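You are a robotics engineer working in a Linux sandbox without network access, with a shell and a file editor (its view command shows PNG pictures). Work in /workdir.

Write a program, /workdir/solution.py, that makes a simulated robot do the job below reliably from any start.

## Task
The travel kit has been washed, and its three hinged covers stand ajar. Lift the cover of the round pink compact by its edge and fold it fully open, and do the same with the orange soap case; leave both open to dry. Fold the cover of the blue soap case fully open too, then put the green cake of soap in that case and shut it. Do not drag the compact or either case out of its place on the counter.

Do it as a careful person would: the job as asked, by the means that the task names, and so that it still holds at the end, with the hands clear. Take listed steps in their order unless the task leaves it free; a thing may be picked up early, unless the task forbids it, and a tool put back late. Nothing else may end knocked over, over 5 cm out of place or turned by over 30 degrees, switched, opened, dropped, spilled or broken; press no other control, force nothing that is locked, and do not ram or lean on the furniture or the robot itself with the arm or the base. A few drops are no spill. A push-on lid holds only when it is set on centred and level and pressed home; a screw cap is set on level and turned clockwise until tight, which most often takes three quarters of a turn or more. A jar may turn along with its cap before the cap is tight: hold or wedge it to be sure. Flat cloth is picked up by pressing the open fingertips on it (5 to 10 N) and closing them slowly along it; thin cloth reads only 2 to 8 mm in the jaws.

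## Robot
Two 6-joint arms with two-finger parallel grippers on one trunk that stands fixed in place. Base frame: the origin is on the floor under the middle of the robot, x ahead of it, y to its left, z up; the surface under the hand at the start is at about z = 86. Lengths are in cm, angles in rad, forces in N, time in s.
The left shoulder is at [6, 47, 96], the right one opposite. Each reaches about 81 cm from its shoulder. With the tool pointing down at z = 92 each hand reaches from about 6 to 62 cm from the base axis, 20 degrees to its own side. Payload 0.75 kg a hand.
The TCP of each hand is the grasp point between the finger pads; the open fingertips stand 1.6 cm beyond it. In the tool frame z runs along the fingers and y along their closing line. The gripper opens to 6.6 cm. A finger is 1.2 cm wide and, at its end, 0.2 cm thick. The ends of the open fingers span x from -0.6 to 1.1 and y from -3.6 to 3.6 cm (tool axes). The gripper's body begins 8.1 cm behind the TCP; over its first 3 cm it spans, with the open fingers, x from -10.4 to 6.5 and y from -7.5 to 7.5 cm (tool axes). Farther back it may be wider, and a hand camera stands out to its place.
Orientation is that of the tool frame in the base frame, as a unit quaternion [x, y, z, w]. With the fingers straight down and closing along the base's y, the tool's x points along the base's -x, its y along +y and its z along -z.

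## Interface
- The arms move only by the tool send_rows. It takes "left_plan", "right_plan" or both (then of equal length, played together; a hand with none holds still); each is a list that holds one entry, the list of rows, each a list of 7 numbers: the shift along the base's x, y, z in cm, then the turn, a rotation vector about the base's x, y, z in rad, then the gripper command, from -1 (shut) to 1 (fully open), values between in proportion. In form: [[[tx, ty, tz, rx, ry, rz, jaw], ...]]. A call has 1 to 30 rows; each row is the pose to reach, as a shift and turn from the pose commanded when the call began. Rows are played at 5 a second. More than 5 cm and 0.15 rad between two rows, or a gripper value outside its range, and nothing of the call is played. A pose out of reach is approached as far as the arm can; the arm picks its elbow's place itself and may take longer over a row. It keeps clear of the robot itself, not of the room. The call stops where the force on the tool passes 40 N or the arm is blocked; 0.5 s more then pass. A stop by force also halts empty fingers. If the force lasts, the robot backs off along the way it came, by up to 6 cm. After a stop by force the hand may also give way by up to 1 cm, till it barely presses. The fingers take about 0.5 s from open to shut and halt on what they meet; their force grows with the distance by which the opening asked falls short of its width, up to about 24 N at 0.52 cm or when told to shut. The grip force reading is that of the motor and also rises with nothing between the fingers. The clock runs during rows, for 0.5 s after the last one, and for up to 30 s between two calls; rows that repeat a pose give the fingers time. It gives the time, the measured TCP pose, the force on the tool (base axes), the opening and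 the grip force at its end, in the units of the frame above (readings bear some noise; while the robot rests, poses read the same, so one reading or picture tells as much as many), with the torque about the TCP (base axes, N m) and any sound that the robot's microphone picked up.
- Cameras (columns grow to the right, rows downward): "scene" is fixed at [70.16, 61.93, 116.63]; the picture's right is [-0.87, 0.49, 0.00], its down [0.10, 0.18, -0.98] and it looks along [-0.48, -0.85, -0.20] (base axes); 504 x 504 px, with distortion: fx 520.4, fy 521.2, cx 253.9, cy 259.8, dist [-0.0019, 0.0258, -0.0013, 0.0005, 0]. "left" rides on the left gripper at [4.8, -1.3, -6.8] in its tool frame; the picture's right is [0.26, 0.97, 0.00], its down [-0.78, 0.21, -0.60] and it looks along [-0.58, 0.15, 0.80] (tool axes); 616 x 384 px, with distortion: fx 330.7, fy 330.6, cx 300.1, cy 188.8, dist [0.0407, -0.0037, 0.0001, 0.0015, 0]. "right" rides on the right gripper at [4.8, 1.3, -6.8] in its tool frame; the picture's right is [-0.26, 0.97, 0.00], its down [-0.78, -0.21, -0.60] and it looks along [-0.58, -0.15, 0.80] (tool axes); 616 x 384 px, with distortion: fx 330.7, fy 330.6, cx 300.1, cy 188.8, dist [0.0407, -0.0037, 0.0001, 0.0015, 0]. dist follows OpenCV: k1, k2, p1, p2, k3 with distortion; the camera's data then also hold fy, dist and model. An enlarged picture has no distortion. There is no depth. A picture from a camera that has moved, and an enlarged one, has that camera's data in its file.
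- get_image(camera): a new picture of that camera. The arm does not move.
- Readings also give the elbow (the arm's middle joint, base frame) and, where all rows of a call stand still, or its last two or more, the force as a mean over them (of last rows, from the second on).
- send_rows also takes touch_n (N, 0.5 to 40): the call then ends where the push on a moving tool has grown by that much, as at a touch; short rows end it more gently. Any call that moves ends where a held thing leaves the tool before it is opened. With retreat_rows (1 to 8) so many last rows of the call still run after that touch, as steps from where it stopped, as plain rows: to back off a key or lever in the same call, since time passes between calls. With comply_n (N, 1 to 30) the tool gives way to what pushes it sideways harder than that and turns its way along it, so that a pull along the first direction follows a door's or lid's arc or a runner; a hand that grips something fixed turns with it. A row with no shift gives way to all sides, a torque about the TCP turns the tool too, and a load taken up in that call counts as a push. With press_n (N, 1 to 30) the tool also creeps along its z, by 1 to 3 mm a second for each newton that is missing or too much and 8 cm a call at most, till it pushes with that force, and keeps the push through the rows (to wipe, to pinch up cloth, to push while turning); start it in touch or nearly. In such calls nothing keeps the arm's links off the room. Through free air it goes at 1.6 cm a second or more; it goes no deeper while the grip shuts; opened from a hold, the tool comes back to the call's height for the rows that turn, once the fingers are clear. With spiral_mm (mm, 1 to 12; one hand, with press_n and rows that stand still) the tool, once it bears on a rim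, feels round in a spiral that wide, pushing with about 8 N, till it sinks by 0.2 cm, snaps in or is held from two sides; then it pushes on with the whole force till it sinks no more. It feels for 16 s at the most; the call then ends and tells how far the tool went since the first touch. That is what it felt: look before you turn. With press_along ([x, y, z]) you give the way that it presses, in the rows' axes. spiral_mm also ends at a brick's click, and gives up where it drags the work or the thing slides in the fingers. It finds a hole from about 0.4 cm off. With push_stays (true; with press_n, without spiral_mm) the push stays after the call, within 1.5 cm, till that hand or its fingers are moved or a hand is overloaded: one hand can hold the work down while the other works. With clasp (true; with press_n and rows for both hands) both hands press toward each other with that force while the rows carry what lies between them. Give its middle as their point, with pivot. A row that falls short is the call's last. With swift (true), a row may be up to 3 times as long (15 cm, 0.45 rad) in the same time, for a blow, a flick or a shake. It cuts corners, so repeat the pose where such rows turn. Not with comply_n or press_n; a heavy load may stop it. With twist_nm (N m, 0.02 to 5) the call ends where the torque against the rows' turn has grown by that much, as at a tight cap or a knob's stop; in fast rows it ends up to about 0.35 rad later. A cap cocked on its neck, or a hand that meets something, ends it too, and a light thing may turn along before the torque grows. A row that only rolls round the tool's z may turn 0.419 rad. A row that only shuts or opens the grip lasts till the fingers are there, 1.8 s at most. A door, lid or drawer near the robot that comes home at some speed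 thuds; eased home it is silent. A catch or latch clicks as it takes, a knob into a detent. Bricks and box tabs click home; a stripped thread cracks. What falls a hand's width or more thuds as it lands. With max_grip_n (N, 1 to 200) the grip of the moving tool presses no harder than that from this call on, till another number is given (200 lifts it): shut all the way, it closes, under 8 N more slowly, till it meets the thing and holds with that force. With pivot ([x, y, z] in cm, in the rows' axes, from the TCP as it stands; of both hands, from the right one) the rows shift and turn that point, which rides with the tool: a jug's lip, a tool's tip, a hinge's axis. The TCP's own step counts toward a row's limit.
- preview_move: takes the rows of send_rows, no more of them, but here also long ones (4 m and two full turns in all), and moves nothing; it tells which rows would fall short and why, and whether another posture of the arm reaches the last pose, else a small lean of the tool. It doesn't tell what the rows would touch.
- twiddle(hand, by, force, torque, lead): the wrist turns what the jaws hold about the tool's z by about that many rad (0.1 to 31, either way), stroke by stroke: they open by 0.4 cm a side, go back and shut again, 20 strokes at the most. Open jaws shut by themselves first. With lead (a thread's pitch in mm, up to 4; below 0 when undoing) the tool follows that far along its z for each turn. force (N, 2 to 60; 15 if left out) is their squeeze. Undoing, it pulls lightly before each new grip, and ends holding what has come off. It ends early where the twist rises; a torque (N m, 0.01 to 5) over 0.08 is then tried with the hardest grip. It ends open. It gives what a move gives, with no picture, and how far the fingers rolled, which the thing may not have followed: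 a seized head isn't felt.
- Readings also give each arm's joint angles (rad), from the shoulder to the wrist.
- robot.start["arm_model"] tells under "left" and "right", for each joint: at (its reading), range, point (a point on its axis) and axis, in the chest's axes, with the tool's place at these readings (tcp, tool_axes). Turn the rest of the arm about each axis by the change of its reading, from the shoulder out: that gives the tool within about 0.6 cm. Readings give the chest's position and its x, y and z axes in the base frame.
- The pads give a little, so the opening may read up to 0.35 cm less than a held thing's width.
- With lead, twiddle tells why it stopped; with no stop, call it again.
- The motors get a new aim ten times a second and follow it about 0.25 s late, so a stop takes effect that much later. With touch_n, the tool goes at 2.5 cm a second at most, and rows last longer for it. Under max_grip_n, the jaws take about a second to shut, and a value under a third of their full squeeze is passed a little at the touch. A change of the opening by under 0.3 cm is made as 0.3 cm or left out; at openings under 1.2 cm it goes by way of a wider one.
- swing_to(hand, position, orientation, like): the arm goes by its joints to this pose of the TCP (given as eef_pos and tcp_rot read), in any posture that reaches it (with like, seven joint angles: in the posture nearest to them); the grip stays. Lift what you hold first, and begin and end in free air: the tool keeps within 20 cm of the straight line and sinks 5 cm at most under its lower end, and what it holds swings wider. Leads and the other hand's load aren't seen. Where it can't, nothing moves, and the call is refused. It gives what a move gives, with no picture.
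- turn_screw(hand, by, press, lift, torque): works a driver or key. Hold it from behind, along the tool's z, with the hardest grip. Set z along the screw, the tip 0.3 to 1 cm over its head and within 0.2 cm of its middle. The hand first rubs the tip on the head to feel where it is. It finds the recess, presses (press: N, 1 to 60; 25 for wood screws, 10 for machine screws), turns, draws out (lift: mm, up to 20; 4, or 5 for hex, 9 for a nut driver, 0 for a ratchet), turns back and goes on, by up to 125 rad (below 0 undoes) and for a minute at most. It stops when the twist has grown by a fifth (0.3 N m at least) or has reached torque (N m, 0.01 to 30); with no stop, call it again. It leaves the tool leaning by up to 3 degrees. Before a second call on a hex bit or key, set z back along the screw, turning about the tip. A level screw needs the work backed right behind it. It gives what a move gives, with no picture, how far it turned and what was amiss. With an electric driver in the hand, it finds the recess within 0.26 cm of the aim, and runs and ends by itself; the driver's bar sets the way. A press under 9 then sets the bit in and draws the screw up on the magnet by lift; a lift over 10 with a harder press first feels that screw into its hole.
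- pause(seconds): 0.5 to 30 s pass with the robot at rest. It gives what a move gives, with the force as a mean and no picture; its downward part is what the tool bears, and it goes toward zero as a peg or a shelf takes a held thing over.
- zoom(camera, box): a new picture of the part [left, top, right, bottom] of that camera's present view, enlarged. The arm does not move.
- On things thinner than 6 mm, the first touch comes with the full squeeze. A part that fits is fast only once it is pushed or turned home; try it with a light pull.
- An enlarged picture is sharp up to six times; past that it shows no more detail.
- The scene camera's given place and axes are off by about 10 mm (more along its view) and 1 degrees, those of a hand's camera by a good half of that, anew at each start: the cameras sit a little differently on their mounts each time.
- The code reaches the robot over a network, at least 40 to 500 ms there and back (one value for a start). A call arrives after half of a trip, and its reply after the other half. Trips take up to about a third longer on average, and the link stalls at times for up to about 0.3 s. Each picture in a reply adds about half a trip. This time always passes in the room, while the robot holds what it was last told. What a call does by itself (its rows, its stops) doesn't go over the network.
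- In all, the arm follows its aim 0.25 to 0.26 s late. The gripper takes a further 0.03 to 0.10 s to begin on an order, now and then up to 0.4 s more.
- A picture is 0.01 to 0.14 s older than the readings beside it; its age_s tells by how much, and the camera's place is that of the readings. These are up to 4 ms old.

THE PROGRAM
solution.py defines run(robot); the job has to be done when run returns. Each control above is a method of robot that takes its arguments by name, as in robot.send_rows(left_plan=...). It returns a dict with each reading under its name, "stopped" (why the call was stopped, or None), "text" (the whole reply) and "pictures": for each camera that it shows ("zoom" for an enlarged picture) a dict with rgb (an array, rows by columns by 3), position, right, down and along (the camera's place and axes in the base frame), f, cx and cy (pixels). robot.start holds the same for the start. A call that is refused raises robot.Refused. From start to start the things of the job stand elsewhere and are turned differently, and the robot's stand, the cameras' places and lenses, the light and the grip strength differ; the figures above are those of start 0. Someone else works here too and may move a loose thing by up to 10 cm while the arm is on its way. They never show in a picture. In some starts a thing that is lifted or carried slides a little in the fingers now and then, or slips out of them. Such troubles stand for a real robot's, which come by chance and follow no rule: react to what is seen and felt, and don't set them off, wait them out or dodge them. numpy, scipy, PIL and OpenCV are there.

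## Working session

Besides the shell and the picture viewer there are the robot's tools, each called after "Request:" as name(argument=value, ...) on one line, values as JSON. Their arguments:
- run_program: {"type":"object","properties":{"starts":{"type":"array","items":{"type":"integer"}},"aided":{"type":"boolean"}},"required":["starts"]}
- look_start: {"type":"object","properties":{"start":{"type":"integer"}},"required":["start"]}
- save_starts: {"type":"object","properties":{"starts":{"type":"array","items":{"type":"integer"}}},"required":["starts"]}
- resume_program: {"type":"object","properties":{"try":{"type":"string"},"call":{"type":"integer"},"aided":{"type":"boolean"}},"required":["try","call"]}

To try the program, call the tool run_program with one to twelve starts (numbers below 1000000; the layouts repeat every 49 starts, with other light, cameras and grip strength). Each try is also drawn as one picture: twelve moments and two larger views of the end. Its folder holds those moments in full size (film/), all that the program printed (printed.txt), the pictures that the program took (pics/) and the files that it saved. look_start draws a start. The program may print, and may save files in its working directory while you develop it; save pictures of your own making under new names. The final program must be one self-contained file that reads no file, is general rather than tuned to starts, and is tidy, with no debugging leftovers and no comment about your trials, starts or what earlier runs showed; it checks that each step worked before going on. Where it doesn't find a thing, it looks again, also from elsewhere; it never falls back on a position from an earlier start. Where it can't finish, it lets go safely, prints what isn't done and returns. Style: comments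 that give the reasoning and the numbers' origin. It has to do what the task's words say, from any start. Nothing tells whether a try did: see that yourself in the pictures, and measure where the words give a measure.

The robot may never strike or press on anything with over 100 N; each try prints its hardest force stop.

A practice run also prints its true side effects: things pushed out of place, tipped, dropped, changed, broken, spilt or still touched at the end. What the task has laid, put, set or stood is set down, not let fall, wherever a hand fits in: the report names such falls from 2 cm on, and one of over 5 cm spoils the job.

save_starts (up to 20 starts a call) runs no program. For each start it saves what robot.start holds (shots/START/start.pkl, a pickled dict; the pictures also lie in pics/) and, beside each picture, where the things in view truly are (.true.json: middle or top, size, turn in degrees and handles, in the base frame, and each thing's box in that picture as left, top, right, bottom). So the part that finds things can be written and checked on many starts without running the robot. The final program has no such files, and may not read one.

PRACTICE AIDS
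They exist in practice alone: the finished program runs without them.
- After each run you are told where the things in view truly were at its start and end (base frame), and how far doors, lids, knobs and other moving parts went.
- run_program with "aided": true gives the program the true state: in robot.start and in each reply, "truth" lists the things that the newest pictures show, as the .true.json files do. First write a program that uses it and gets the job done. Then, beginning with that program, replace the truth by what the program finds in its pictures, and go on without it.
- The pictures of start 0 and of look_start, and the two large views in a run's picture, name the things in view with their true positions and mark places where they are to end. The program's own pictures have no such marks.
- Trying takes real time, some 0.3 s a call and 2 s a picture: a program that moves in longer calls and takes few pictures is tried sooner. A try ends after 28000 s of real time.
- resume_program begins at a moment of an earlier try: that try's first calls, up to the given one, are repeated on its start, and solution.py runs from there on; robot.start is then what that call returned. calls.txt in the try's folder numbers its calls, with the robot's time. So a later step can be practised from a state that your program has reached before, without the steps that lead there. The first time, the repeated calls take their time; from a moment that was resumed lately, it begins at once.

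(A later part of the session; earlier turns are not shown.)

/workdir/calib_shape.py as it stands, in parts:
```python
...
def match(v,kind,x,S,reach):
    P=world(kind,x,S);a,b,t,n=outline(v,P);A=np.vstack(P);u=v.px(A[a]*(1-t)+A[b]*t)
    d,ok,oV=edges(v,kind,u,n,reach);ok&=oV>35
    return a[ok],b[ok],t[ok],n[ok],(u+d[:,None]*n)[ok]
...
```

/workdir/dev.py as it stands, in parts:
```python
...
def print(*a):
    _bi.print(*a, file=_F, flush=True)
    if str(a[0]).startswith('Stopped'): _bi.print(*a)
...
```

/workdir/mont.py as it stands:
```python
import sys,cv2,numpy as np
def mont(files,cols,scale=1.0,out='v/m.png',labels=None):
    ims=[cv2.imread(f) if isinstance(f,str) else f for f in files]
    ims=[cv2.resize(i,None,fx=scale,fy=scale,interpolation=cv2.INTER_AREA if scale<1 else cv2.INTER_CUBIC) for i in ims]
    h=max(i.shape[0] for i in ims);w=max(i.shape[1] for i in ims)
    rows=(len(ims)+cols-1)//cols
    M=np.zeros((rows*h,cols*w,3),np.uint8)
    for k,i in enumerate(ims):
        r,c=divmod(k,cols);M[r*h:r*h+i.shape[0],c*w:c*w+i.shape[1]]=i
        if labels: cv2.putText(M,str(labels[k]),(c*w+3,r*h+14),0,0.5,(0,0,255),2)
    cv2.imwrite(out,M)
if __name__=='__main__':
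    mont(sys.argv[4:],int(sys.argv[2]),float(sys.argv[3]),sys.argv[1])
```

Request:
run_program(starts=[1,2,3,4], aided=true)

```text
start 1: the program ran to its end; ended at 384 s after 217 calls; force stops 0; side effects: none; picture: runs/022_start1/film.png
truly, at the start (base frame, cm): compact lid middle [54.0, -15.0, 90.0], turned to 50.0 degrees (shut 0.0, open 125.0); soap case lid middle [56.9, 3.4, 91.5], turned to 29.8 degrees (shut 0.0, open 130.0); soap case lid middle [43.2, 18.0, 91.5], turned to 29.8 degrees (shut 0.0, open 130.0); cake of soap middle [40.5, -13.4, 87.3], turned 13.0 degrees; soap case middle [56.5, 4.0, 87.6], turned -142.0 degrees; soap case middle [42.5, 18.0, 87.6], turned -90.0 degrees; press stud middle [51.6, 26.5, 86.7], turned -96.0 degrees; press stud middle [51.5, 29.2, 86.7], turned -100.0 degrees; folded glasses middle [59.4, -62.0, 88.1], turned -85.0 degrees; press stud middle [54.1, 26.6, 86.7], turned -91.0 degrees; press stud middle [51.8, 31.8, 86.7], turned -88.0 degrees; stud tray middle [53.9, 28.0, 86.7], turned -90.0 degrees; press stud middle [54.1, 29.4, 86.7], turned -100.0 degrees; silver bangle middle [60.4, -78.0, 86.6], turned 0.0 degrees; press stud middle [54.2, 31.9, 86.7], turned -99.0 degrees; cleaner start button middle [67.3, -85.0, 88.6], slid to -0.0 (shut 0.0, open 0.3)
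truly, at the end (base frame, cm): compact lid middle [58.1, -14.6, 89.8], turned to 125.0 degrees (shut 0.0, open 125.0); soap case lid middle [56.3, 3.2, 89.8], turned to -0.0 degrees (shut 0.0, open 130.0); soap case lid middle [48.7, 17.9, 91.6], turned to 130.0 degrees (shut 0.0, open 130.0); cake of soap middle [55.9, 2.6, 87.7], turned 55.0 degrees; soap case middle [56.3, 3.2, 87.6], turned -125.0 degrees; measuring jug middle [62.4, -40.0, 93.2], turned -60.0 degrees; press stud middle [51.6, 26.5, 86.7], turned -96.0 degrees; soap case middle [42.7, 18.0, 87.6], turned -90.0 degrees; stud tray middle [53.9, 28.0, 86.7], turned -90.0 degrees; folded glasses middle [59.4, -62.0, 88.1], turned -85.0 degrees; press stud middle [54.1, 26.6, 86.7], turned -91.0 degrees
truly, parts that move: compact lid turns from 0 (shut) to 125 (open) degrees: 50 at the start, 50 to 125 on the way, 125 at the end; soap case lid turns from 0 (shut) to 130 (open) degrees: 29.8 at the start, 29.8 to 29.8 on the way, 29.8 at the end; soap case lid turns from 0 (shut) to 130 (open) degrees: 29.8 at the start, 29.8 to 68 on the way, 68 at the end; cleaner start button slides from 0 (shut) to 3 (open) mm: -0 at the start, -0 to -0 on the way, -0 at the end; platform top drawer slides from 0 (shut) to 346 (open) mm: 0 at the start, 0 to 0 on the way, 0 at the end; peg jaw turns from 0 (shut) to 22 (open) degrees: -0 at the start, -0 to -0 on the way, -0 at the end; press lever turns from 0 (shut) to 38 (open) degrees: -0 at the start, -0 to -0 on the way, -0 at the end; press ram slides from 0 (shut) to 38 (open) mm: 0 at the start, 0 to 0 on the way, 0 at the end

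start 2: the program ran to its end; ended at 367 s after 208 calls; force stops 0; side effects: soap case was pushed out of place; soap case was dropped, not set down; picture: runs/022_start2/film.png
truly, at the start (base frame, cm): compact lid middle [51.2, 0.0, 90.0], turned to 50.0 degrees (shut 0.0, open 125.0); soap case lid middle [61.1, 14.2, 91.5], turned to 29.8 degrees (shut 0.0, open 130.0); soap case lid middle [40.4, 33.0, 91.5], turned to 29.8 degrees (shut 0.0, open 130.0); cake of soap middle [35.9, 13.0, 87.3], turned 31.0 degrees; soap case middle [61.5, 14.8, 87.6], turned 145.0 degrees; silver bangle middle [57.6, -63.0, 86.6], turned 0.0 degrees; folded glasses middle [56.6, -47.0, 88.1], turned -85.0 degrees; soap case middle [39.7, 33.0, 87.6], turned -90.0 degrees; soaking bowl middle [56.9, -85.0, 90.0], turned -90.0 degrees; cleaner start button middle [67.3, -70.0, 88.6], slid to -0.0 (shut 0.0, open 0.3); tank lid middle [76.8, -63.0, 98.1], turned to -0.0 degrees (shut 0.0, open 105.0); ultrasonic cleaner middle [75.4, -63.0, 91.7], turned -90.0 degrees; sponge middle [45.0, -100.0, 87.6]; press stud middle [51.6, 41.5, 86.7], turned -96.0 degrees; powder compact middle [49.7, 0.0, 86.5], turned -90.0 degrees; press stud middle [51.5, 44.2, 86.7], turned -100.0 degrees
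truly, at the end (base frame, cm): compact lid middle [55.4, -0.8, 89.8], turned to 125.0 degrees (shut 0.0, open 125.0); soap case lid middle [39.4, 12.1, 91.8], turned to 124.7 degrees (shut 0.0, open 130.0); soap case lid middle [45.9, 32.8, 91.6], turned to 130.0 degrees (shut 0.0, open 130.0); cake of soap middle [41.3, 17.9, 87.7], turned -16.0 degrees; soap case middle [41.8, 17.3, 87.6], turned 156.0 degrees; soap case middle [39.9, 32.8, 87.6], turned -90.0 degrees; folded glasses middle [56.6, -47.0, 88.1], turned -85.0 degrees; stud tray middle [53.9, 43.0, 86.7], turned -90.0 degrees; silver bangle middle [57.6, -63.0, 86.6], turned 0.0 degrees; measuring jug middle [59.5, -25.0, 93.2], turned -60.0 degrees
truly, parts that move: compact lid turns from 0 (shut) to 125 (open) degrees: 50 at the start, 49.9 to 125 on the way, 125 at the end; soap case lid turns from 0 (shut) to 130 (open) degrees: 29.8 at the start, 29.8 to 29.8 on the way, 29.8 at the end; soap case lid turns from 0 (shut) to 130 (open) degrees: 29.8 at the start, 29.8 to 29.8 on the way, 29.8 at the end; cleaner start button slides from 0 (shut) to 3 (open) mm: -0 at the start, -0 to -0 on the way, -0 at the end; tank lid turns from 0 (shut) to 105 (open) degrees: -0 at the start, -0 to -0 on the way, -0 at the end; platform top drawer slides from 0 (shut) to 346 (open) mm: 0 at the start, 0 to 0 on the way, 0 at the end; press ram slides from 0 (shut) to 38 (open) mm: 0 at the start, 0 to 0 on the way, 0 at the end; peg jaw turns from 0 (shut) to 22 (open) degrees: -0 at the start, -0 to -0 on the way, -0 at the end
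Stopped: the soap is nowhere to be seen. Not done: putting the soap in, shutting the blue case.

start 3: the program ran to its end; ended at 232 s after 140 calls; force stops 0; side effects: compact was pushed out of place; picture: runs/022_start3/film.png
truly, at the start (base frame, cm): compact lid middle [46.5, -16.3, 90.0], turned to 50.0 degrees (shut 0.0, open 125.0); soap case lid middle [49.6, 3.9, 91.5], turned to 29.8 degrees (shut 0.0, open 130.0); soap case lid middle [35.7, 16.7, 91.5], turned to 29.8 degrees (shut 0.0, open 130.0); cake of soap middle [33.6, -1.1, 87.3], turned 163.0 degrees; soap case middle [50.2, 3.5, 87.6], turned 52.0 degrees; soap case middle [35.0, 16.7, 87.6], turned -90.0 degrees; folded glasses middle [51.9, -63.3, 88.1], turned -85.0 degrees; silver bangle middle [52.9, -79.3, 86.6], turned 0.0 degrees; press stud middle [51.6, 16.5, 86.7], turned -96.0 degrees; press stud middle [51.5, 19.2, 86.7], turned -100.0 degrees; press stud middle [51.8, 21.8, 86.7], turned -88.0 degrees; press stud middle [54.1, 16.6, 86.7], turned -91.0 degrees; stud tray middle [53.9, 18.0, 86.7], turned -90.0 degrees; press stud middle [54.1, 19.4, 86.7], turned -100.0 degrees; press stud middle [54.2, 21.9, 86.7], turned -99.0 degrees; tailor chalk middle [49.9, 30.9, 86.3], turned 20.0 degrees
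truly, at the end (base frame, cm): compact lid middle [53.4, -10.7, 90.1], turned to 117.6 degrees (shut 0.0, open 125.0); soap case lid middle [49.6, 3.9, 91.5], turned to 29.8 degrees (shut 0.0, open 130.0); soap case lid middle [35.7, 16.7, 91.5], turned to 29.8 degrees (shut 0.0, open 130.0); cake of soap middle [33.6, -1.1, 87.3], turned 163.0 degrees; soap case middle [50.2, 3.5, 87.6], turned 52.0 degrees; measuring jug middle [54.9, -41.3, 93.2], turned -60.0 degrees; folded glasses middle [51.9, -63.3, 88.1], turned -85.0 degrees; soap case middle [35.0, 16.7, 87.6], turned -90.0 degrees
truly, parts that move: compact lid turns from 0 (shut) to 125 (open) degrees: 50 at the start, 49.4 to 117.6 on the way, 117.6 at the end; soap case lid turns from 0 (shut) to 130 (open) degrees: 29.8 at the start, 29.8 to 29.8 on the way, 29.8 at the end; soap case lid turns from 0 (shut) to 130 (open) degrees: 29.8 at the start, 29.8 to 29.8 on the way, 29.8 at the end; peg jaw turns from 0 (shut) to 22 (open) degrees: -0 at the start, -0 to -0 on the way, -0 at the end; peg jaw turns from 0 (shut) to 22 (open) degrees: -0 at the start, -0 to -0 on the way, -0 at the end; peg jaw turns from 0 (shut) to 22 (open) degrees: -0 at the start, -0 to -0 on the way, -0 at the end; press ram slides from 0 (shut) to 38 (open) mm: 0 at the start, 0 to 0 on the way, 0 at the end
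Stopped: no hand can get at the cover of the pink compact. Not done: opening the pink compact, opening the orange case, opening the blue case, putting the soap in, shutting the blue case.

start 4: the program ran to its end; ended at 104 s after 48 calls; force stops 0; side effects: none; picture: runs/022_start4/film.png
truly, at the start (base frame, cm): compact lid middle [46.5, -31.2, 90.0], turned to 50.0 degrees (shut 0.0, open 125.0); soap case lid middle [45.2, -13.2, 91.5], turned to 29.8 degrees (shut 0.0, open 130.0); soap case lid middle [35.7, 1.8, 91.5], turned to 29.8 degrees (shut 0.0, open 130.0); cake of soap middle [23.8, -26.8, 87.3], turned -53.0 degrees; soap case middle [45.3, -13.9, 87.6], turned 6.0 degrees; thimble middle [48.9, 45.0, 87.1], turned 0.0 degrees; powder compact middle [45.0, -31.2, 86.5], turned -90.0 degrees; thread spool middle [50.9, 39.0, 88.6], turned 0.0 degrees; leather tab middle [51.9, 55.0, 86.2], turned -86.0 degrees; tailor chalk middle [49.9, 30.9, 86.3], turned 20.0 degrees; thread spool middle [58.9, 40.0, 88.6], turned 0.0 degrees; leather tab middle [58.9, 56.0, 86.2], turned -86.0 degrees; bobbin middle [58.9, 33.0, 86.6], turned 0.0 degrees; measuring jug middle [54.9, -56.2, 93.2], turned -60.0 degrees; soap case middle [35.0, 1.8, 87.6], turned -90.0 degrees
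truly, at the end (base frame, cm): compact lid middle [46.5, -31.2, 90.0], turned to 50.0 degrees (shut 0.0, open 125.0); soap case lid middle [45.2, -13.2, 91.5], turned to 29.8 degrees (shut 0.0, open 130.0); soap case lid middle [35.7, 1.8, 91.5], turned to 29.8 degrees (shut 0.0, open 130.0); cake of soap middle [23.8, -26.8, 87.3], turned -53.0 degrees; soap case middle [45.3, -13.9, 87.6], turned 6.0 degrees; thimble middle [48.9, 45.0, 87.1], turned 0.0 degrees; measuring jug middle [54.9, -56.2, 93.2], turned -60.0 degrees; thread spool middle [50.9, 39.0, 88.6], turned 0.0 degrees; powder compact middle [45.0, -31.2, 86.5], turned -90.0 degrees; leather tab middle [51.9, 55.0, 86.2], turned -86.0 degrees; tailor chalk middle [49.9, 30.9, 86.3], turned 20.0 degrees; thread spool middle [58.9, 40.0, 88.6], turned 0.0 degrees; leather tab middle [58.9, 56.0, 86.2], turned -86.0 degrees; bobbin middle [58.9, 33.0, 86.6], turned 0.0 degrees
truly, parts that move: compact lid turns from 0 (shut) to 125 (open) degrees: 50 at the start, 50 to 50 on the way, 50 at the end; soap case lid turns from 0 (shut) to 130 (open) degrees: 29.8 at the start, 29.8 to 29.8 on the way, 29.8 at the end; soap case lid turns from 0 (shut) to 130 (open) degrees: 29.8 at the start, 29.8 to 29.8 on the way, 29.8 at the end; press lever turns from 0 (shut) to 38 (open) degrees: -0 at the start, -0 to -0 on the way, -0 at the end; platform top drawer slides from 0 (shut) to 346 (open) mm: 0 at the start, 0 to 0 on the way, 0 at the end
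Stopped: the soap is nowhere to be seen. Not done: finding the things, opening the pink compact, opening the orange case, opening the blue case, putting the soap in, shutting the blue case.
```

```bash
cd /workdir; cat > lg.py <<'EOF'
"""lg.py RUN [from to] [-a]: dev.log with only those moves in which the truth changed"""
import sys,re
a=[x for x in sys.argv[1:] if x!='-a']; lo,hi=(int(a[1]),int(a[2])) if len(a)>1 else (0,9999)
last=None;n=0
for l in open('runs/%s/dev.log'%a[0]):
    l=l.rstrip(); m=re.match(r'\s*#(\d+)',l)
    if m: n=int(m[1])
    if not lo<=n<=hi: continue
    if l.startswith('#'):
        t=re.sub(r'.* g\d+ ?','',l)
        if t==last and '-a' not in sys.argv: continue
        last=t
        if '-a' not in sys.argv: l=re.sub(r' F\[.*\] g\d+','',l)
    print(re.sub(r'\s+',' ',l).replace('[ ','[').replace('.0,',',').replace(', ',' ')[:170])
EOF
python3 lg.py 022_start1
```

```text
plan pink compact right [0. -1. -1. 50. 1.21 0.29 3.2 0.1 0.58]
#20 e[2 -1 -1] gap 6.6/6.6 52.5 -15 86.5 -90 0 50 |
 #21 view 6 pink compact LOST est [52.56 -14.7 -86.68 49.52] chg true [52.5 -15 86.5 -90 0 50.0]
 #24 view 7 pink compact q 0.79 seen 1.00 est [52.63 -14.87 269.79 49.44] chg [0.44 -0.16 -0.1 ] true [52.5 -15 86.5 -90 0 50.0]
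 #26 view 8 pink compact q 0.91 seen 1.00 est [52.52 -14.93 269.6 49.11] chg [-0.42 0.03 -0.18] true [52.5 -15 86.5 -90 0 50.0]
 #28 view 9 pink compact q 0.73 seen 1.00 est [52.5 -15.1 269.69 49.52] chg [0.14 -0.12 -0.05] true [52.5 -15 86.5 -90 0 50.0]
plan pink compact right [0. -1. -1. 56. 1.27 0.27 2.96 0.04 0.35]
 #31 view 10 pink compact q 0.89 seen 1.00 est [52.27 -15.26 269.4 49.47] chg [-0.15 -0.38 -0.08] true [52.5 -15 86.5 -90 0 50.0]
 #34 entry 11 q 0.79 seen 0.73 [0.22 0.01 0.07] true [52.5 -15 86.5 -90 0 50.0]
#37 e[3 1 9] gap 0.0/0.0 52.6 -14.9 86.5 -90 0 50 |
#38 e[2 2 10] gap 1.3/1.3 52.3 -14.8 86.5 -87 0 57.6 |
#39 e[1 2 10] gap 1.7/1.7 52.2 -14.9 86.5 -87 0 57.6 |
#40 e[0 2 9] gap 2.0/2.1 52.2 -14.9 86.5 -88 0 57.6 |
#41 e[0 1 10] gap 2.4/2.5 52.1 -14.9 86.5 -87 0 59.5 |
#42 e[2 2 9] gap 2.8/2.8 52.3 -14.9 86.5 -87 0 63.7 |
#43 e[1 2 9] gap 3.1/3.2 52.3 -14.9 86.5 -87 0 68.1 |
#44 e[2 0 9] gap 3.5/3.6 52.2 -14.9 86.5 -87 0 74 |
#45 e[1 1 10] gap 3.9/4.0 52.2 -14.9 86.5 -87 0 79.7 |
#46 e[2 1 9] gap 4.4/4.4 52.2 -14.9 86.5 -87 0 87.7 |
#47 e[2 2 10] gap 4.8/4.8 52.2 -14.9 86.5 -87 0 94.5 |
#48 e[1 1 10] gap 5.1/5.1 52.2 -14.9 86.5 -87 0 102.9 |
#49 e[2 1 10] gap 5.5/5.5 52.2 -14.9 86.5 -87 0 115 |
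#50 e[2 1 10] gap 5.8/5.9 52.3 -14.8 86.5 -88 1 125 |
#51 e[1 0 1] gap 5.4/5.4 52.3 -14.9 86.5 -87 0 125 |
 #56 view 12 pink compact q 0.78 seen 1.00 est [52.17 -15.22 272.69 125.75] chg [-0.09 0.04 0.05] true [52.3 -14.9 86.5 -87 0 125.0]
plan orange case left [0. -1. 1. 6. 1.78 0.08 3.14 0.02 0.3 ]
#58 e[1 0 0] gap 6.6/6.6 42.5 18 87.6 -90 0 29.8 |
 #61 view 13 orange case q 0.89 seen 1.00 est [42.18 17.7 -90.36 29.74] chg [-0.52 0.04 -0.29] true [42.5 18 87.6 -90 0 29.8]
 #64 entry 14 q 0.59 seen 0.44 [-0.05 0.32 -0.02] true [42.5 18 87.6 -90 0 29.8]
#67 e[1 -1 4] gap 0.0/0.0 42.6 18 87.6 -90 0 29.8 |
#68 e[0 0 5] gap 1.2/1.3 42.5 17.9 87.6 -90 1 39.8 |
#69 e[1 0 5] gap 1.7/1.7 42.6 18 87.6 -90 0 39.7 |
#70 e[1 -1 5] gap 2.0/2.1 42.6 17.9 87.6 -90 0 41.6 |
#71 e[1 -1 5] gap 2.4/2.5 42.6 17.9 87.6 -90 0 44.2 |
#72 e[0 -1 5] gap 2.8/2.9 42.6 17.9 87.6 -90 0 47.2 |
#73 e[1 -1 5] gap 3.3/3.3 42.6 17.9 87.6 -90 0 51.1 |
#74 e[2 -1 6] gap 3.6/3.6 42.6 17.9 87.6 -90 0 54.4 |
#75 e[2 -1 5] gap 4.0/4.0 42.7 17.9 87.6 -90 0 57.6 |
#76 e[1 0 5] gap 4.4/4.4 42.6 18 87.6 -90 0 61.3 |
 #82 view 15 orange case q 0.88 seen 1.00 est [42.21 17.71 -90.37 61.6 ] chg [0.08 -0.02 0.01] true [42.6 18 87.6 -90 0 61.3]
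plan orange case left [3. -1. 1. 6. 1.54 0.13 3.6 0.02 0.05]
 #84 view 16 orange case q 0.91 seen 1.00 est [42.22 17.69 -90.26 61.67] chg [0.1 -0.04 0.09] true [42.6 18 87.6 -90 0 61.3]
 #87 entry 17 q 0.72 seen 0.34 [0.01 -0.04 0.04] true [42.6 18 87.6 -90 0 61.3]
#92 e[0 -1 5] gap 2.4/2.4 42.5 18 87.6 -90 0 61.3 |
#93 e[0 0 7] gap 2.8/2.8 42.3 18 87.6 -90 0 62.1 |
#94 e[-1 -1 7] gap 3.2/3.2 42.3 18 87.6 -90 0 65.3 |
#95 e[1 0 7] gap 3.6/3.5 42.5 18 87.6 -90 0 68 |
#96 e[1 -1 8] gap 3.9/3.9 42.8 18 87.6 -90 0 70.4 |
#97 e[1 0 8] gap 4.2/4.3 42.9 18 87.6 -91 0 75.2 |
#98 e[2 -1 7] gap 4.6/4.7 42.9 18 87.6 -91 0 85.5 |
#99 e[3 -1 7] gap 5.0/5.0 42.9 18 87.6 -91 0 98 |
#100 e[3 -2 7] gap 5.3/5.4 42.9 18 87.6 -90 0 109.7 |
#101 e[4 -1 7] gap 5.7/5.8 42.8 18 87.6 -90 0 126.8 |
#102 e[3 -2 11] gap 6.1/6.1 42.7 18 87.8 -91 3 130 |
#103 e[0 -2 4] gap 5.8/5.7 42.7 18 87.6 -90 0 130 |
 #108 view 18 orange case q 0.78 seen 0.91 est [42.32 17.67 -90.78 130.05] chg [0.13 -0.04 0.02] true [42.7 18 87.6 -90 0 130.0]
plan blue case left [1. -1. 1. 42. 1.04 0.26 2.84 0.02 0.46]
#109 e[-1 -1 2] gap 6.6/6.6 56.5 4 87.6 -142 0 29.8 |
 #110 view 19 blue case q 0.94 seen 1.00 est [56.09 3.64 217.9 30.12] chg [0.1 -0.15 0.05] true [56.5 4 87.6 -142 0 29.8]
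 #113 entry 20 q 0.88 seen 0.28 [0.02 -0.05 -0.07] true [56.5 4 87.6 -142 0 29.8]
#116 e[1 0 4] gap 0.0/0.0 56.6 4 87.6 -142 0 29.8 |
#117 e[-1 0 5] gap 1.3/1.3 56.3 4.3 87.6 -140 0 34.5 |
#118 e[-1 -2 7] gap 1.7/1.7 56.4 4.2 87.6 -139 0 35.2 |
#119 e[0 -3 10] gap 2.1/2.1 56.6 3.9 87.6 -136 0 37.3 |
#120 e[0 -3 5] gap 2.5/2.4 56.7 3.8 87.6 -134 0 37.5 |
#121 e[0 -2 5] gap 2.8/2.8 56.7 3.8 87.6 -134 1 39.5 |
#122 e[1 -1 5] gap 3.1/3.2 56.7 3.8 87.6 -134 0 43 |
#123 e[1 -2 6] gap 3.5/3.6 56.8 3.8 87.6 -134 0 46.6 |
#124 e[1 -1 5] gap 3.9/4.0 56.7 3.8 87.6 -135 0 50.2 |
#125 e[2 -2 7] gap 4.3/4.4 56.7 3.8 87.6 -135 0 54 |
#126 e[2 -1 7] gap 4.7/4.7 56.8 3.8 87.6 -135 0 57.8 |
#127 e[1 0 4] gap 4.3/4.3 56.7 3.8 87.6 -135 0 57.9 |
#129 e[0 -1 1] gap 0.0/0.0 56.7 3.8 87.6 -134 0 57.9 |
 #132 view 21 blue case q 0.84 seen 1.00 est [56.31 3.48 225.21 58.49] chg [0.26 -0.21 -0. ] true [56.7 3.8 87.6 -134 0 57.9]
plan blue case right [5. -1. -1. 68. 0.86 0.38 4.21 0.02 0.52]
 #137 view 22 blue case q 0.89 seen 1.00 est [56.28 3.37 225.08 58.37] chg [0.1 -0.15 -0.02] true [56.7 3.8 87.6 -134 0 57.9]
 #140 entry 23 q 0.81 seen 0.58 [0.07 0.15 -0.08] true [56.7 3.8 87.6 -134 0 57.9]
#143 e[3 1 7] gap 0.0/0.0 56.9 4 87.6 -134 0 57.9 |
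#144 e[1 0 8] gap 1.3/1.3 56.6 3.6 87.6 -136 0 59.9 |
#145 e[0 1 9] gap 1.7/1.7 56.5 3.7 87.6 -136 0 59.9 |
#146 e[0 1 9] gap 2.1/2.0 56.5 3.6 87.6 -136 0 59.9 |
#147 e[0 1 9] gap 2.4/2.4 56.6 3.6 87.6 -134 0 60.9 |
#148 e[0 2 8] gap 2.8/2.8 56.7 3.5 87.6 -132 0 60.9 |
#149 e[-1 1 7] gap 3.2/3.2 56.7 3.5 87.6 -132 0 65.5 |
#150 e[0 1 9] gap 3.6/3.5 56.7 3.5 87.6 -131 0 70.4 |
#151 e[-1 1 7] gap 3.9/3.9 56.7 3.5 87.6 -130 0 74.6 |
#152 e[0 0 8] gap 4.2/4.3 56.7 3.4 87.6 -129 0 78.6 |
#153 e[-1 1 8] gap 4.6/4.6 56.6 3.5 87.6 -129 0 84.8 |
#154 e[-1 0 7] gap 5.0/5.0 56.5 3.5 87.6 -128 0 92.3 |
#155 e[-2 0 8] gap 5.4/5.4 56.5 3.4 87.6 -127 0 99.5 |
#156 e[-2 0 7] gap 5.8/5.8 56.5 3.3 87.6 -126 0 105.2 |
#157 e[-2 2 6] gap 6.1/6.1 56.5 3.3 87.6 -125 0 130 |
#158 e[0 -1 0] gap 5.7/5.7 56.6 3.1 87.6 -125 0 130 |
 #163 view 24 blue case q 0.73 seen 1.00 est [56.14 2.72 234.49 130.36] chg [-0.13 -0.71 0.02] true [56.6 3.1 87.6 -125 0 130.0]
plan soap right cost 0.71 direct
#164 e[0 0 0] gap 6.6/6.6 40.5 -13.4 87.3 13 0 0 | 56.6 3.1 87.6 -125 0 130 |
 #165 view 25 blue case q 0.81 seen 0.81 est [56.07 2.71 234.55 130.53] chg [-0.13 0.26 0.11] true [56.6 3.1 87.6 -125 0 130.0]
 #168 view 26 soap q 0.62 seen 1.00 est [39.93 -13.51 11.81 0. ] chg [0.04 -0.04 -0.15] true [40.5 -13.4 87.3 13 0 0]
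 #170 entry 27 q 0.54 seen 1.00 [0.13 0.04 -0.09] true [40.5 -13.4 87.3 13 0 0]
#175 e[-1 -1 -4] gap 5.1/0.0 40.4 -13.5 91 12 1 0 | 56.6 3.1 87.6 -125 0 130 |
#177 e[-3 0 -3] gap 5.1/0.0 56.1 3.2 91.3 55 0 0 | 56.6 3.1 87.6 -125 0 130 |
 #178 in hand 28 q 0.47 seen 0.83 [-0.38 0.26 0.44] [-0.13 -4.73 -1.01]
#179 e[-1 1 1] gap 5.1/0.0 56 2.9 90.4 55 1 0 | 56.6 3.1 87.6 -125 0 130 |
#180 e[0 -1 1] gap 5.1/0.0 56 2.7 89.3 55 0 0 | 56.6 3.2 87.6 -125 0 130 |
#182 e[0 -1 3] gap 5.5/5.5 55.9 2.6 87.7 55 0 0 | 56.3 3.2 87.6 -125 0 129.8 |
 #186 view 29 blue case q 0.83 seen 0.80 est [55.85 2.83 234.37 130.71] chg [-0.29 0.11 0.06] true [56.3 3.2 87.6 -125 0 129.8]
soap in case 0.34 0.000
plan blue case right [102. 57. 160. 6.6 0. 0.96 0.77 0.03 2.25 0.02 0.77]
#188 e[1 0 0] gap 6.6/6.6 56.3 3.2 87.6 -125 0 129.8 |
 #189 view 30 blue case q 0.92 seen 0.69 est [55.95 2.82 234.83 130.72] chg [0.27 0.08 0.27] true [56.3 3.2 87.6 -125 0 129.8]
 #191 entry 31 q 0.91 seen 0.70 [0.04 -0.03 0.1 ] true [56.3 3.2 87.6 -125 0 129.8]
#194 e[1 -2 3] gap 6.6/6.6 56.3 3.2 87.6 -125 0 58.5 |
 #198 view 32 blue case q 0.94 seen 0.93 est [55.95 2.81 235.06 58.12] chg [0.01 0.01 0.09] true [56.3 3.2 87.6 -125 0 58.5]
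plan blue case right [54. 66. 200. 0. 0. 0.98 0.93 0.05 2.83 0.04 0.19]
 #202 view 33 blue case q 0.71 seen 1.00 est [55.84 2.86 234.96 58.25] chg [-0.2 0.14 -0.11] true [56.3 3.2 87.6 -125 0 58.5]
 #205 entry 34 q 0.33 seen 0.07 [-0.09 0.05 -0.03] true [56.3 3.2 87.6 -125 0 58.5]
#208 e[0 0 2] gap 0.0/0.0 56.3 3.2 87.6 -125 0 2.9 |
#209 e[1 1 14] gap 0.0/0.0 56.3 3.2 87.6 -125 0 2.3 |
 #210 ['heard: click' 'click']
#210 e[2 3 23] gap 0.0/0.0 56.3 3.2 87.6 -125 0 -0 |
 #215 view 35 blue case q 0.82 seen 1.00 est [55.89 2.89 234.76 0.33] chg [0.05 0.02 -0.14] true [56.3 3.2 87.6 -125 0 -0.0]
```

```bash
cd /workdir; python3 lg.py 022_start3 0 60 -a
```

```text
plan pink compact right [0. -1. -1. 56. 1.65 0.25 2.92 0.02 0.25]
#20 e[1 0 -2] gap 6.6/6.6 F[1 2 7] g0 45 -16.3 86.5 -90 0 50 |
 #21 view 6 pink compact q 0.82 seen 1.00 est [44.26 -16.11 -89.65 50.82] chg [-0.01 0.27 0.02] true [45 -16.3 86.5 -90 0 50.0]
#23 e[-1 0 0] gap 0.0/0.0 F[15 6 -2] g21 45 -16.3 86.5 -90 0 50 |
 #24 entry 7 q 0.76 seen 0.85 [0.23 0.27 -0.1 ] true [45 -16.3 86.5 -90 0 50.0]
#25 e[1 -2 0] gap 0.0/0.0 F[-10 -6 3] g21 45 -16.3 86.5 -90 0 50 |
#26 e[0 0 1] gap 0.0/0.0 F[-11 -7 3] g22 45 -16.2 86.5 -90 0 50 |
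#27 e[0 0 2] gap 0.0/0.0 F[-2 -4 10] g22 45.1 -16.2 86.5 -90 0 49.9 |
#28 e[0 0 3] gap 1.3/1.3 F[14 7 -2] g0 46.4 -14.9 86.5 -87 0 49.5 |
#29 e[1 0 3] gap 1.7/1.7 F[11 3 -1] g0 46.4 -14.9 86.5 -87 0 49.5 |
#30 e[0 0 3] gap 2.1/2.1 F[12 3 -2] g0 46.4 -14.9 86.5 -87 0 49.5 |
#31 e[0 0 4] gap 2.5/2.5 F[10 4 -2] g0 46.4 -14.9 86.5 -87 0 49.5 |
#32 e[1 0 4] gap 2.9/2.8 F[-13 -6 7] g0 46.4 -14.9 86.5 -87 0 49.5 |
#33 e[2 0 4] gap 3.2/3.2 F[-13 -7 6] g0 46.4 -14.9 86.5 -87 0 49.5 |
#34 e[2 0 4] gap 3.6/3.6 F[-14 -6 8] g0 46.4 -14.9 86.5 -87 0 49.5 |
#35 e[1 0 4] gap 4.0/4.0 F[-14 -7 7] g0 46.4 -14.9 86.5 -87 0 49.5 |
#36 e[2 0 4] gap 4.3/4.4 F[-14 -6 6] g0 46.4 -14.9 86.5 -87 0 49.5 |
#37 e[1 0 5] gap 4.8/4.8 F[-14 -6 6] g0 46.4 -14.9 86.5 -87 0 49.5 |
#38 e[1 -1 4] gap 5.2/5.1 F[-12 -6 6] g0 46.5 -14.9 86.5 -85 0 49.5 |
#39 e[1 -1 4] gap 5.6/5.5 F[-15 -5 5] g0 46.7 -14.9 86.5 -82 0 49.5 |
#40 e[0 -1 4] gap 5.9/5.9 F[-16 -9 6] g1 46.7 -14.8 86.5 -81 0 49.5 |
#41 e[1 -1 -1] gap 5.5/5.5 F[-2 0 -10] g0 46.7 -14.8 86.5 -81 0 49.5 |
#43 e[0 0 -1] gap 0.0/0.0 F[15 7 -6] g22 46.7 -14.8 86.5 -81 0 49.5 |
#44 e[0 2 6] gap 0.0/0.0 F[10 3 -2] g22 46.7 -14.8 86.5 -81 0 49.5 |
 #46 view 8 pink compact LOST est [44.26 -16.11 -89.65 124.92] chg true [46.7 -14.8 86.5 -81 0 49.5]
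#48 e[0 -2 2] gap 6.6/6.6 F[0 -1 -9] g0 46.7 -14.8 86.5 -81 0 49.5 |
#50 e[0 -1 -1] gap 6.6/6.6 F[2 3 7] g0 46.7 -14.8 86.5 -81 0 49.5 |
#52 e[0 0 0] gap 6.6/6.6 F[-6 -8 -4] g0 46.7 -14.8 86.5 -81 0 49.5 |
 #49 view 9 pink compact q 0.58 seen 1.00 est [46.23 -14.39 -81.19 49.66] chg [0.12 -0.02 0.03] true [46.7 -14.8 86.5 -81 0 49.5]
 #51 view 10 pink compact q 0.59 seen 1.00 est [46.21 -14.38 -81.62 49.1 ] chg [-0.1 0.03 -0.04] true [46.7 -14.8 86.5 -81 0 49.5]
 #53 view 11 pink compact LOST est [46.21 -14.38 -81.62 49.1 ] chg true [46.7 -14.8 86.5 -81 0 49.5]
plan pink compact right [0. -1. -1. 56. 1.44 0.24 2.76 0.02 0.36]
#55 e[1 1 -2] gap 6.6/6.6 F[-2 0 4] g0 46.7 -14.8 86.5 -81 0 49.5 |
 #56 view 12 pink compact q 0.67 seen 1.00 est [46.28 -14.47 -80.54 49.45] chg [-0.15 -0.32 -0.01] true [46.7 -14.8 86.5 -81 0 49.5]
#58 e[2 -1 2] gap 0.0/0.0 F[16 7 -2] g23 46.7 -14.8 86.5 -81 0 49.5 |
 #59 entry 13 q 0.77 seen 0.84 [0.13 0.2 -0.01] true [46.7 -14.8 86.5 -81 0 49.5]
#60 e[1 0 -1] gap 0.0/0.0 F[-2 -1 5] g23 46.7 -14.8 86.5 -81 0 49.5 |
```

```bash
cd /workdir; ls runs/022_start3/ runs/022_start3/film | head -70 | tr '\n' ' '; python3 mont.py v/m.png 2 1.0 runs/022_start3/ov06_pink.jpg runs/022_start3/ov07_entry.jpg runs/022_start1/ov06_pink.jpg runs/022_start1/ov11_entry.jpg; python3 lg.py 022_start3 60 200
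```

```text
runs/022_start3/: all.pkl calls.txt dev.log film film.png log.pkl ov06_pink.jpg ov07_entry.jpg ov08_pink.jpg ov09_pink.jpg ov10_pink.jpg ov11_pink.jpg ov12_pink.jpg ov13_entry.jpg ov14_pink.jpg ov15_pink.jpg ov16_pink.jpg ov17_pink.jpg ov18_pink.jpg ov19_pink.jpg ov20_pink.jpg ov21_pink.jpg ov22_pink.jpg ov23_pink.jpg ov24_pink.jpg ov25_pink.jpg ov26_pink.jpg ov27_entry.jpg ov28_pink.jpg ov29_pink.jpg ov30_pink.jpg ov31_pink.jpg pics printed.txt snap.pkl solution.py  runs/022_start3/film: 00_0s.png 01_20s.png 02_46s.png 03_62s.png 04_80s.png 05_97s.png 06_109s.png 07_129s.png 08_155s.png 09_186s.png 10_208s.png 11_232s.png #60 e[1 0 -1] gap 0.0/0.0 46.7 -14.8 86.5 -81 0 49.5 |
#61 e[2 -1 4] gap 0.0/0.0 46.8 -14.5 86.5 -81 0 49.5 |
#62 e[4 2 12] gap 0.0/0.0 47 -14.3 86.5 -80 1 49.4 |
#63 e[-1 3 5] gap 1.3/1.3 47.1 -14.3 86.5 -81 0 49.4 |
#68 e[1 1 6] gap 3.2/3.2 47.2 -14.3 86.5 -80 0 49.4 |
#69 e[0 1 5] gap 3.6/3.6 47.4 -14.3 86.5 -75 0 49.4 |
#70 e[0 1 6] gap 4.0/4.0 47.8 -14.2 86.5 -69 0 49.5 |
#71 e[1 0 5] gap 4.4/4.4 48.1 -14.2 86.5 -64 0 49.5 |
#72 e[0 1 5] gap 4.7/4.8 48.4 -14.1 86.5 -60 0 49.5 |
#73 e[-1 0 5] gap 5.1/5.1 48.6 -14.1 86.5 -55 0 49.6 |
#74 e[0 -1 5] gap 5.5/5.5 48.9 -14 86.5 -51 0 49.7 |
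#75 e[0 -1 5] gap 6.0/5.9 49.1 -14 86.5 -47 0 49.7 |
#76 e[1 -1 1] gap 5.6/5.6 49.1 -13.9 86.5 -47 0 49.7 |
 #81 view 14 pink compact LOST est [46.28 -14.47 -80.54 124.92] chg true [49.1 -13.9 86.5 -47 0 49.7]
 #84 view 15 pink compact LOST est [48.63 -13.54 -46.57 49.36] chg true [49.1 -13.9 86.5 -47 0 49.7]
 #86 view 16 pink compact q 0.66 seen 1.00 est [48.63 -13.54 -46.67 49.43] chg [0.01 0.01 -0.01] true [49.1 -13.9 86.5 -47 0 49.7]
 #88 view 17 pink compact LOST est [48.63 -13.54 -46.67 49.43] chg true [49.1 -13.9 86.5 -47 0 49.7]
plan pink compact right [0. 1. -1. 38. 0.93 0.26 2.89 0.02 0.78]
 #90 view 18 pink compact LOST est [48.63 -13.54 -46.67 49.43] chg true [49.1 -13.9 86.5 -47 0 49.7]
 #92 view 19 pink compact LOST est [48.53 -13.43 -47.25 50.05] chg true [49.1 -13.9 86.5 -47 0 49.7]
 #94 view 20 pink compact q 0.74 seen 1.00 est [48.53 -13.44 -46.95 50.18] chg [0. -0. 0.01] true [49.1 -13.9 86.5 -47 0 49.7]
 #96 view 21 pink compact LOST est [48.53 -13.44 -46.95 50.18] chg true [49.1 -13.9 86.5 -47 0 49.7]
plan pink compact right [0. 1. -1. 38. 0.92 0.26 2.87 0.02 0.67]
 #98 view 22 pink compact LOST est [48.53 -13.44 -46.95 50.18] chg true [49.1 -13.9 86.5 -47 0 49.7]
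 #100 view 23 pink compact LOST est [48.47 -13.55 -46.79 50.99] chg true [49.1 -13.9 86.5 -47 0 49.7]
 #102 view 24 pink compact q 0.78 seen 1.00 est [48.39 -13.61 -46.74 52.64] chg [-0.09 -0.07 -0.01] true [49.1 -13.9 86.5 -47 0 49.7]
 #104 view 25 pink compact LOST est [48.39 -13.61 -46.74 52.64] chg true [49.1 -13.9 86.5 -47 0 49.7]
plan pink compact right [0. 1. -1. 38. 0.94 0.26 2.86 0.02 0.46]
 #106 view 26 pink compact q 0.56 seen 1.00 est [48.69 -13.48 -46.55 51.63] chg [0.31 -0.34 0.29] true [49.1 -13.9 86.5 -47 0 49.7]
 #109 entry 27 q 0.49 seen 0.76 [0.23 -0.25 -0.14] true [49.1 -13.9 86.5 -47 0 49.7]
#114 e[1 0 7] gap 0.0/0.0 49.2 -13.9 86.5 -47 0 49.7 |
#115 e[2 1 7] gap 1.3/1.3 49.1 -14.1 86.5 -50 0 54 |
#116 e[1 0 7] gap 1.7/1.7 49 -14.1 86.5 -50 0 54 |
#117 e[1 1 7] gap 2.1/2.1 49 -14 86.5 -50 0 54 |
#118 e[1 2 8] gap 2.4/2.4 49 -14 86.5 -50 0 56.7 |
#119 e[1 2 7] gap 2.8/2.8 49.1 -13.9 86.5 -50 0 60.3 |
#120 e[2 1 7] gap 3.1/3.2 49.1 -13.9 86.5 -50 0 63.4 |
#121 e[1 1 7] gap 3.5/3.6 49.1 -14 86.5 -49 0 67.8 |
#122 e[1 1 8] gap 3.9/3.9 49 -14 86.5 -49 0 72.9 |
#123 e[1 1 7] gap 4.2/4.3 49 -14 86.5 -50 0 78.8 |
#124 e[1 0 6] gap 4.6/4.7 49.1 -14.1 86.5 -50 0 84.7 |
#125 e[1 0 7] gap 5.0/5.1 49.1 -14.1 86.5 -50 0 93 |
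#126 e[1 0 7] gap 5.4/5.4 49 -14.2 86.5 -50 0 102.1 |
#127 e[1 -1 7] gap 5.8/5.8 49.1 -14.2 86.5 -50 0 117.6 |
#128 e[1 0 1] gap 5.4/5.4 49.2 -14.1 86.5 -51 0 117.6 |
 #133 view 28 pink compact LOST est [48.69 -13.48 -46.55 124.49] chg true [49.2 -14.1 86.5 -51 0 117.6]
 #135 view 29 pink compact q 0.79 seen 1.00 est [55.29 -8.96 119.54 16.15] chg [0.02 0.01 0.01] true [49.2 -14.1 86.5 -51 0 117.6]
 #137 view 30 pink compact LOST est [55.29 -8.96 119.54 16.15] chg true [49.2 -14.1 86.5 -51 0 117.6]
 #139 view 31 pink compact LOST est [55.29 -8.96 119.54 16.15] chg true [49.2 -14.1 86.5 -51 0 117.6]
Stopped: no hand can get at the cover of the pink compact. Not done: opening the pink compact opening the orange case opening the blue case putting the soap in shutting t
```

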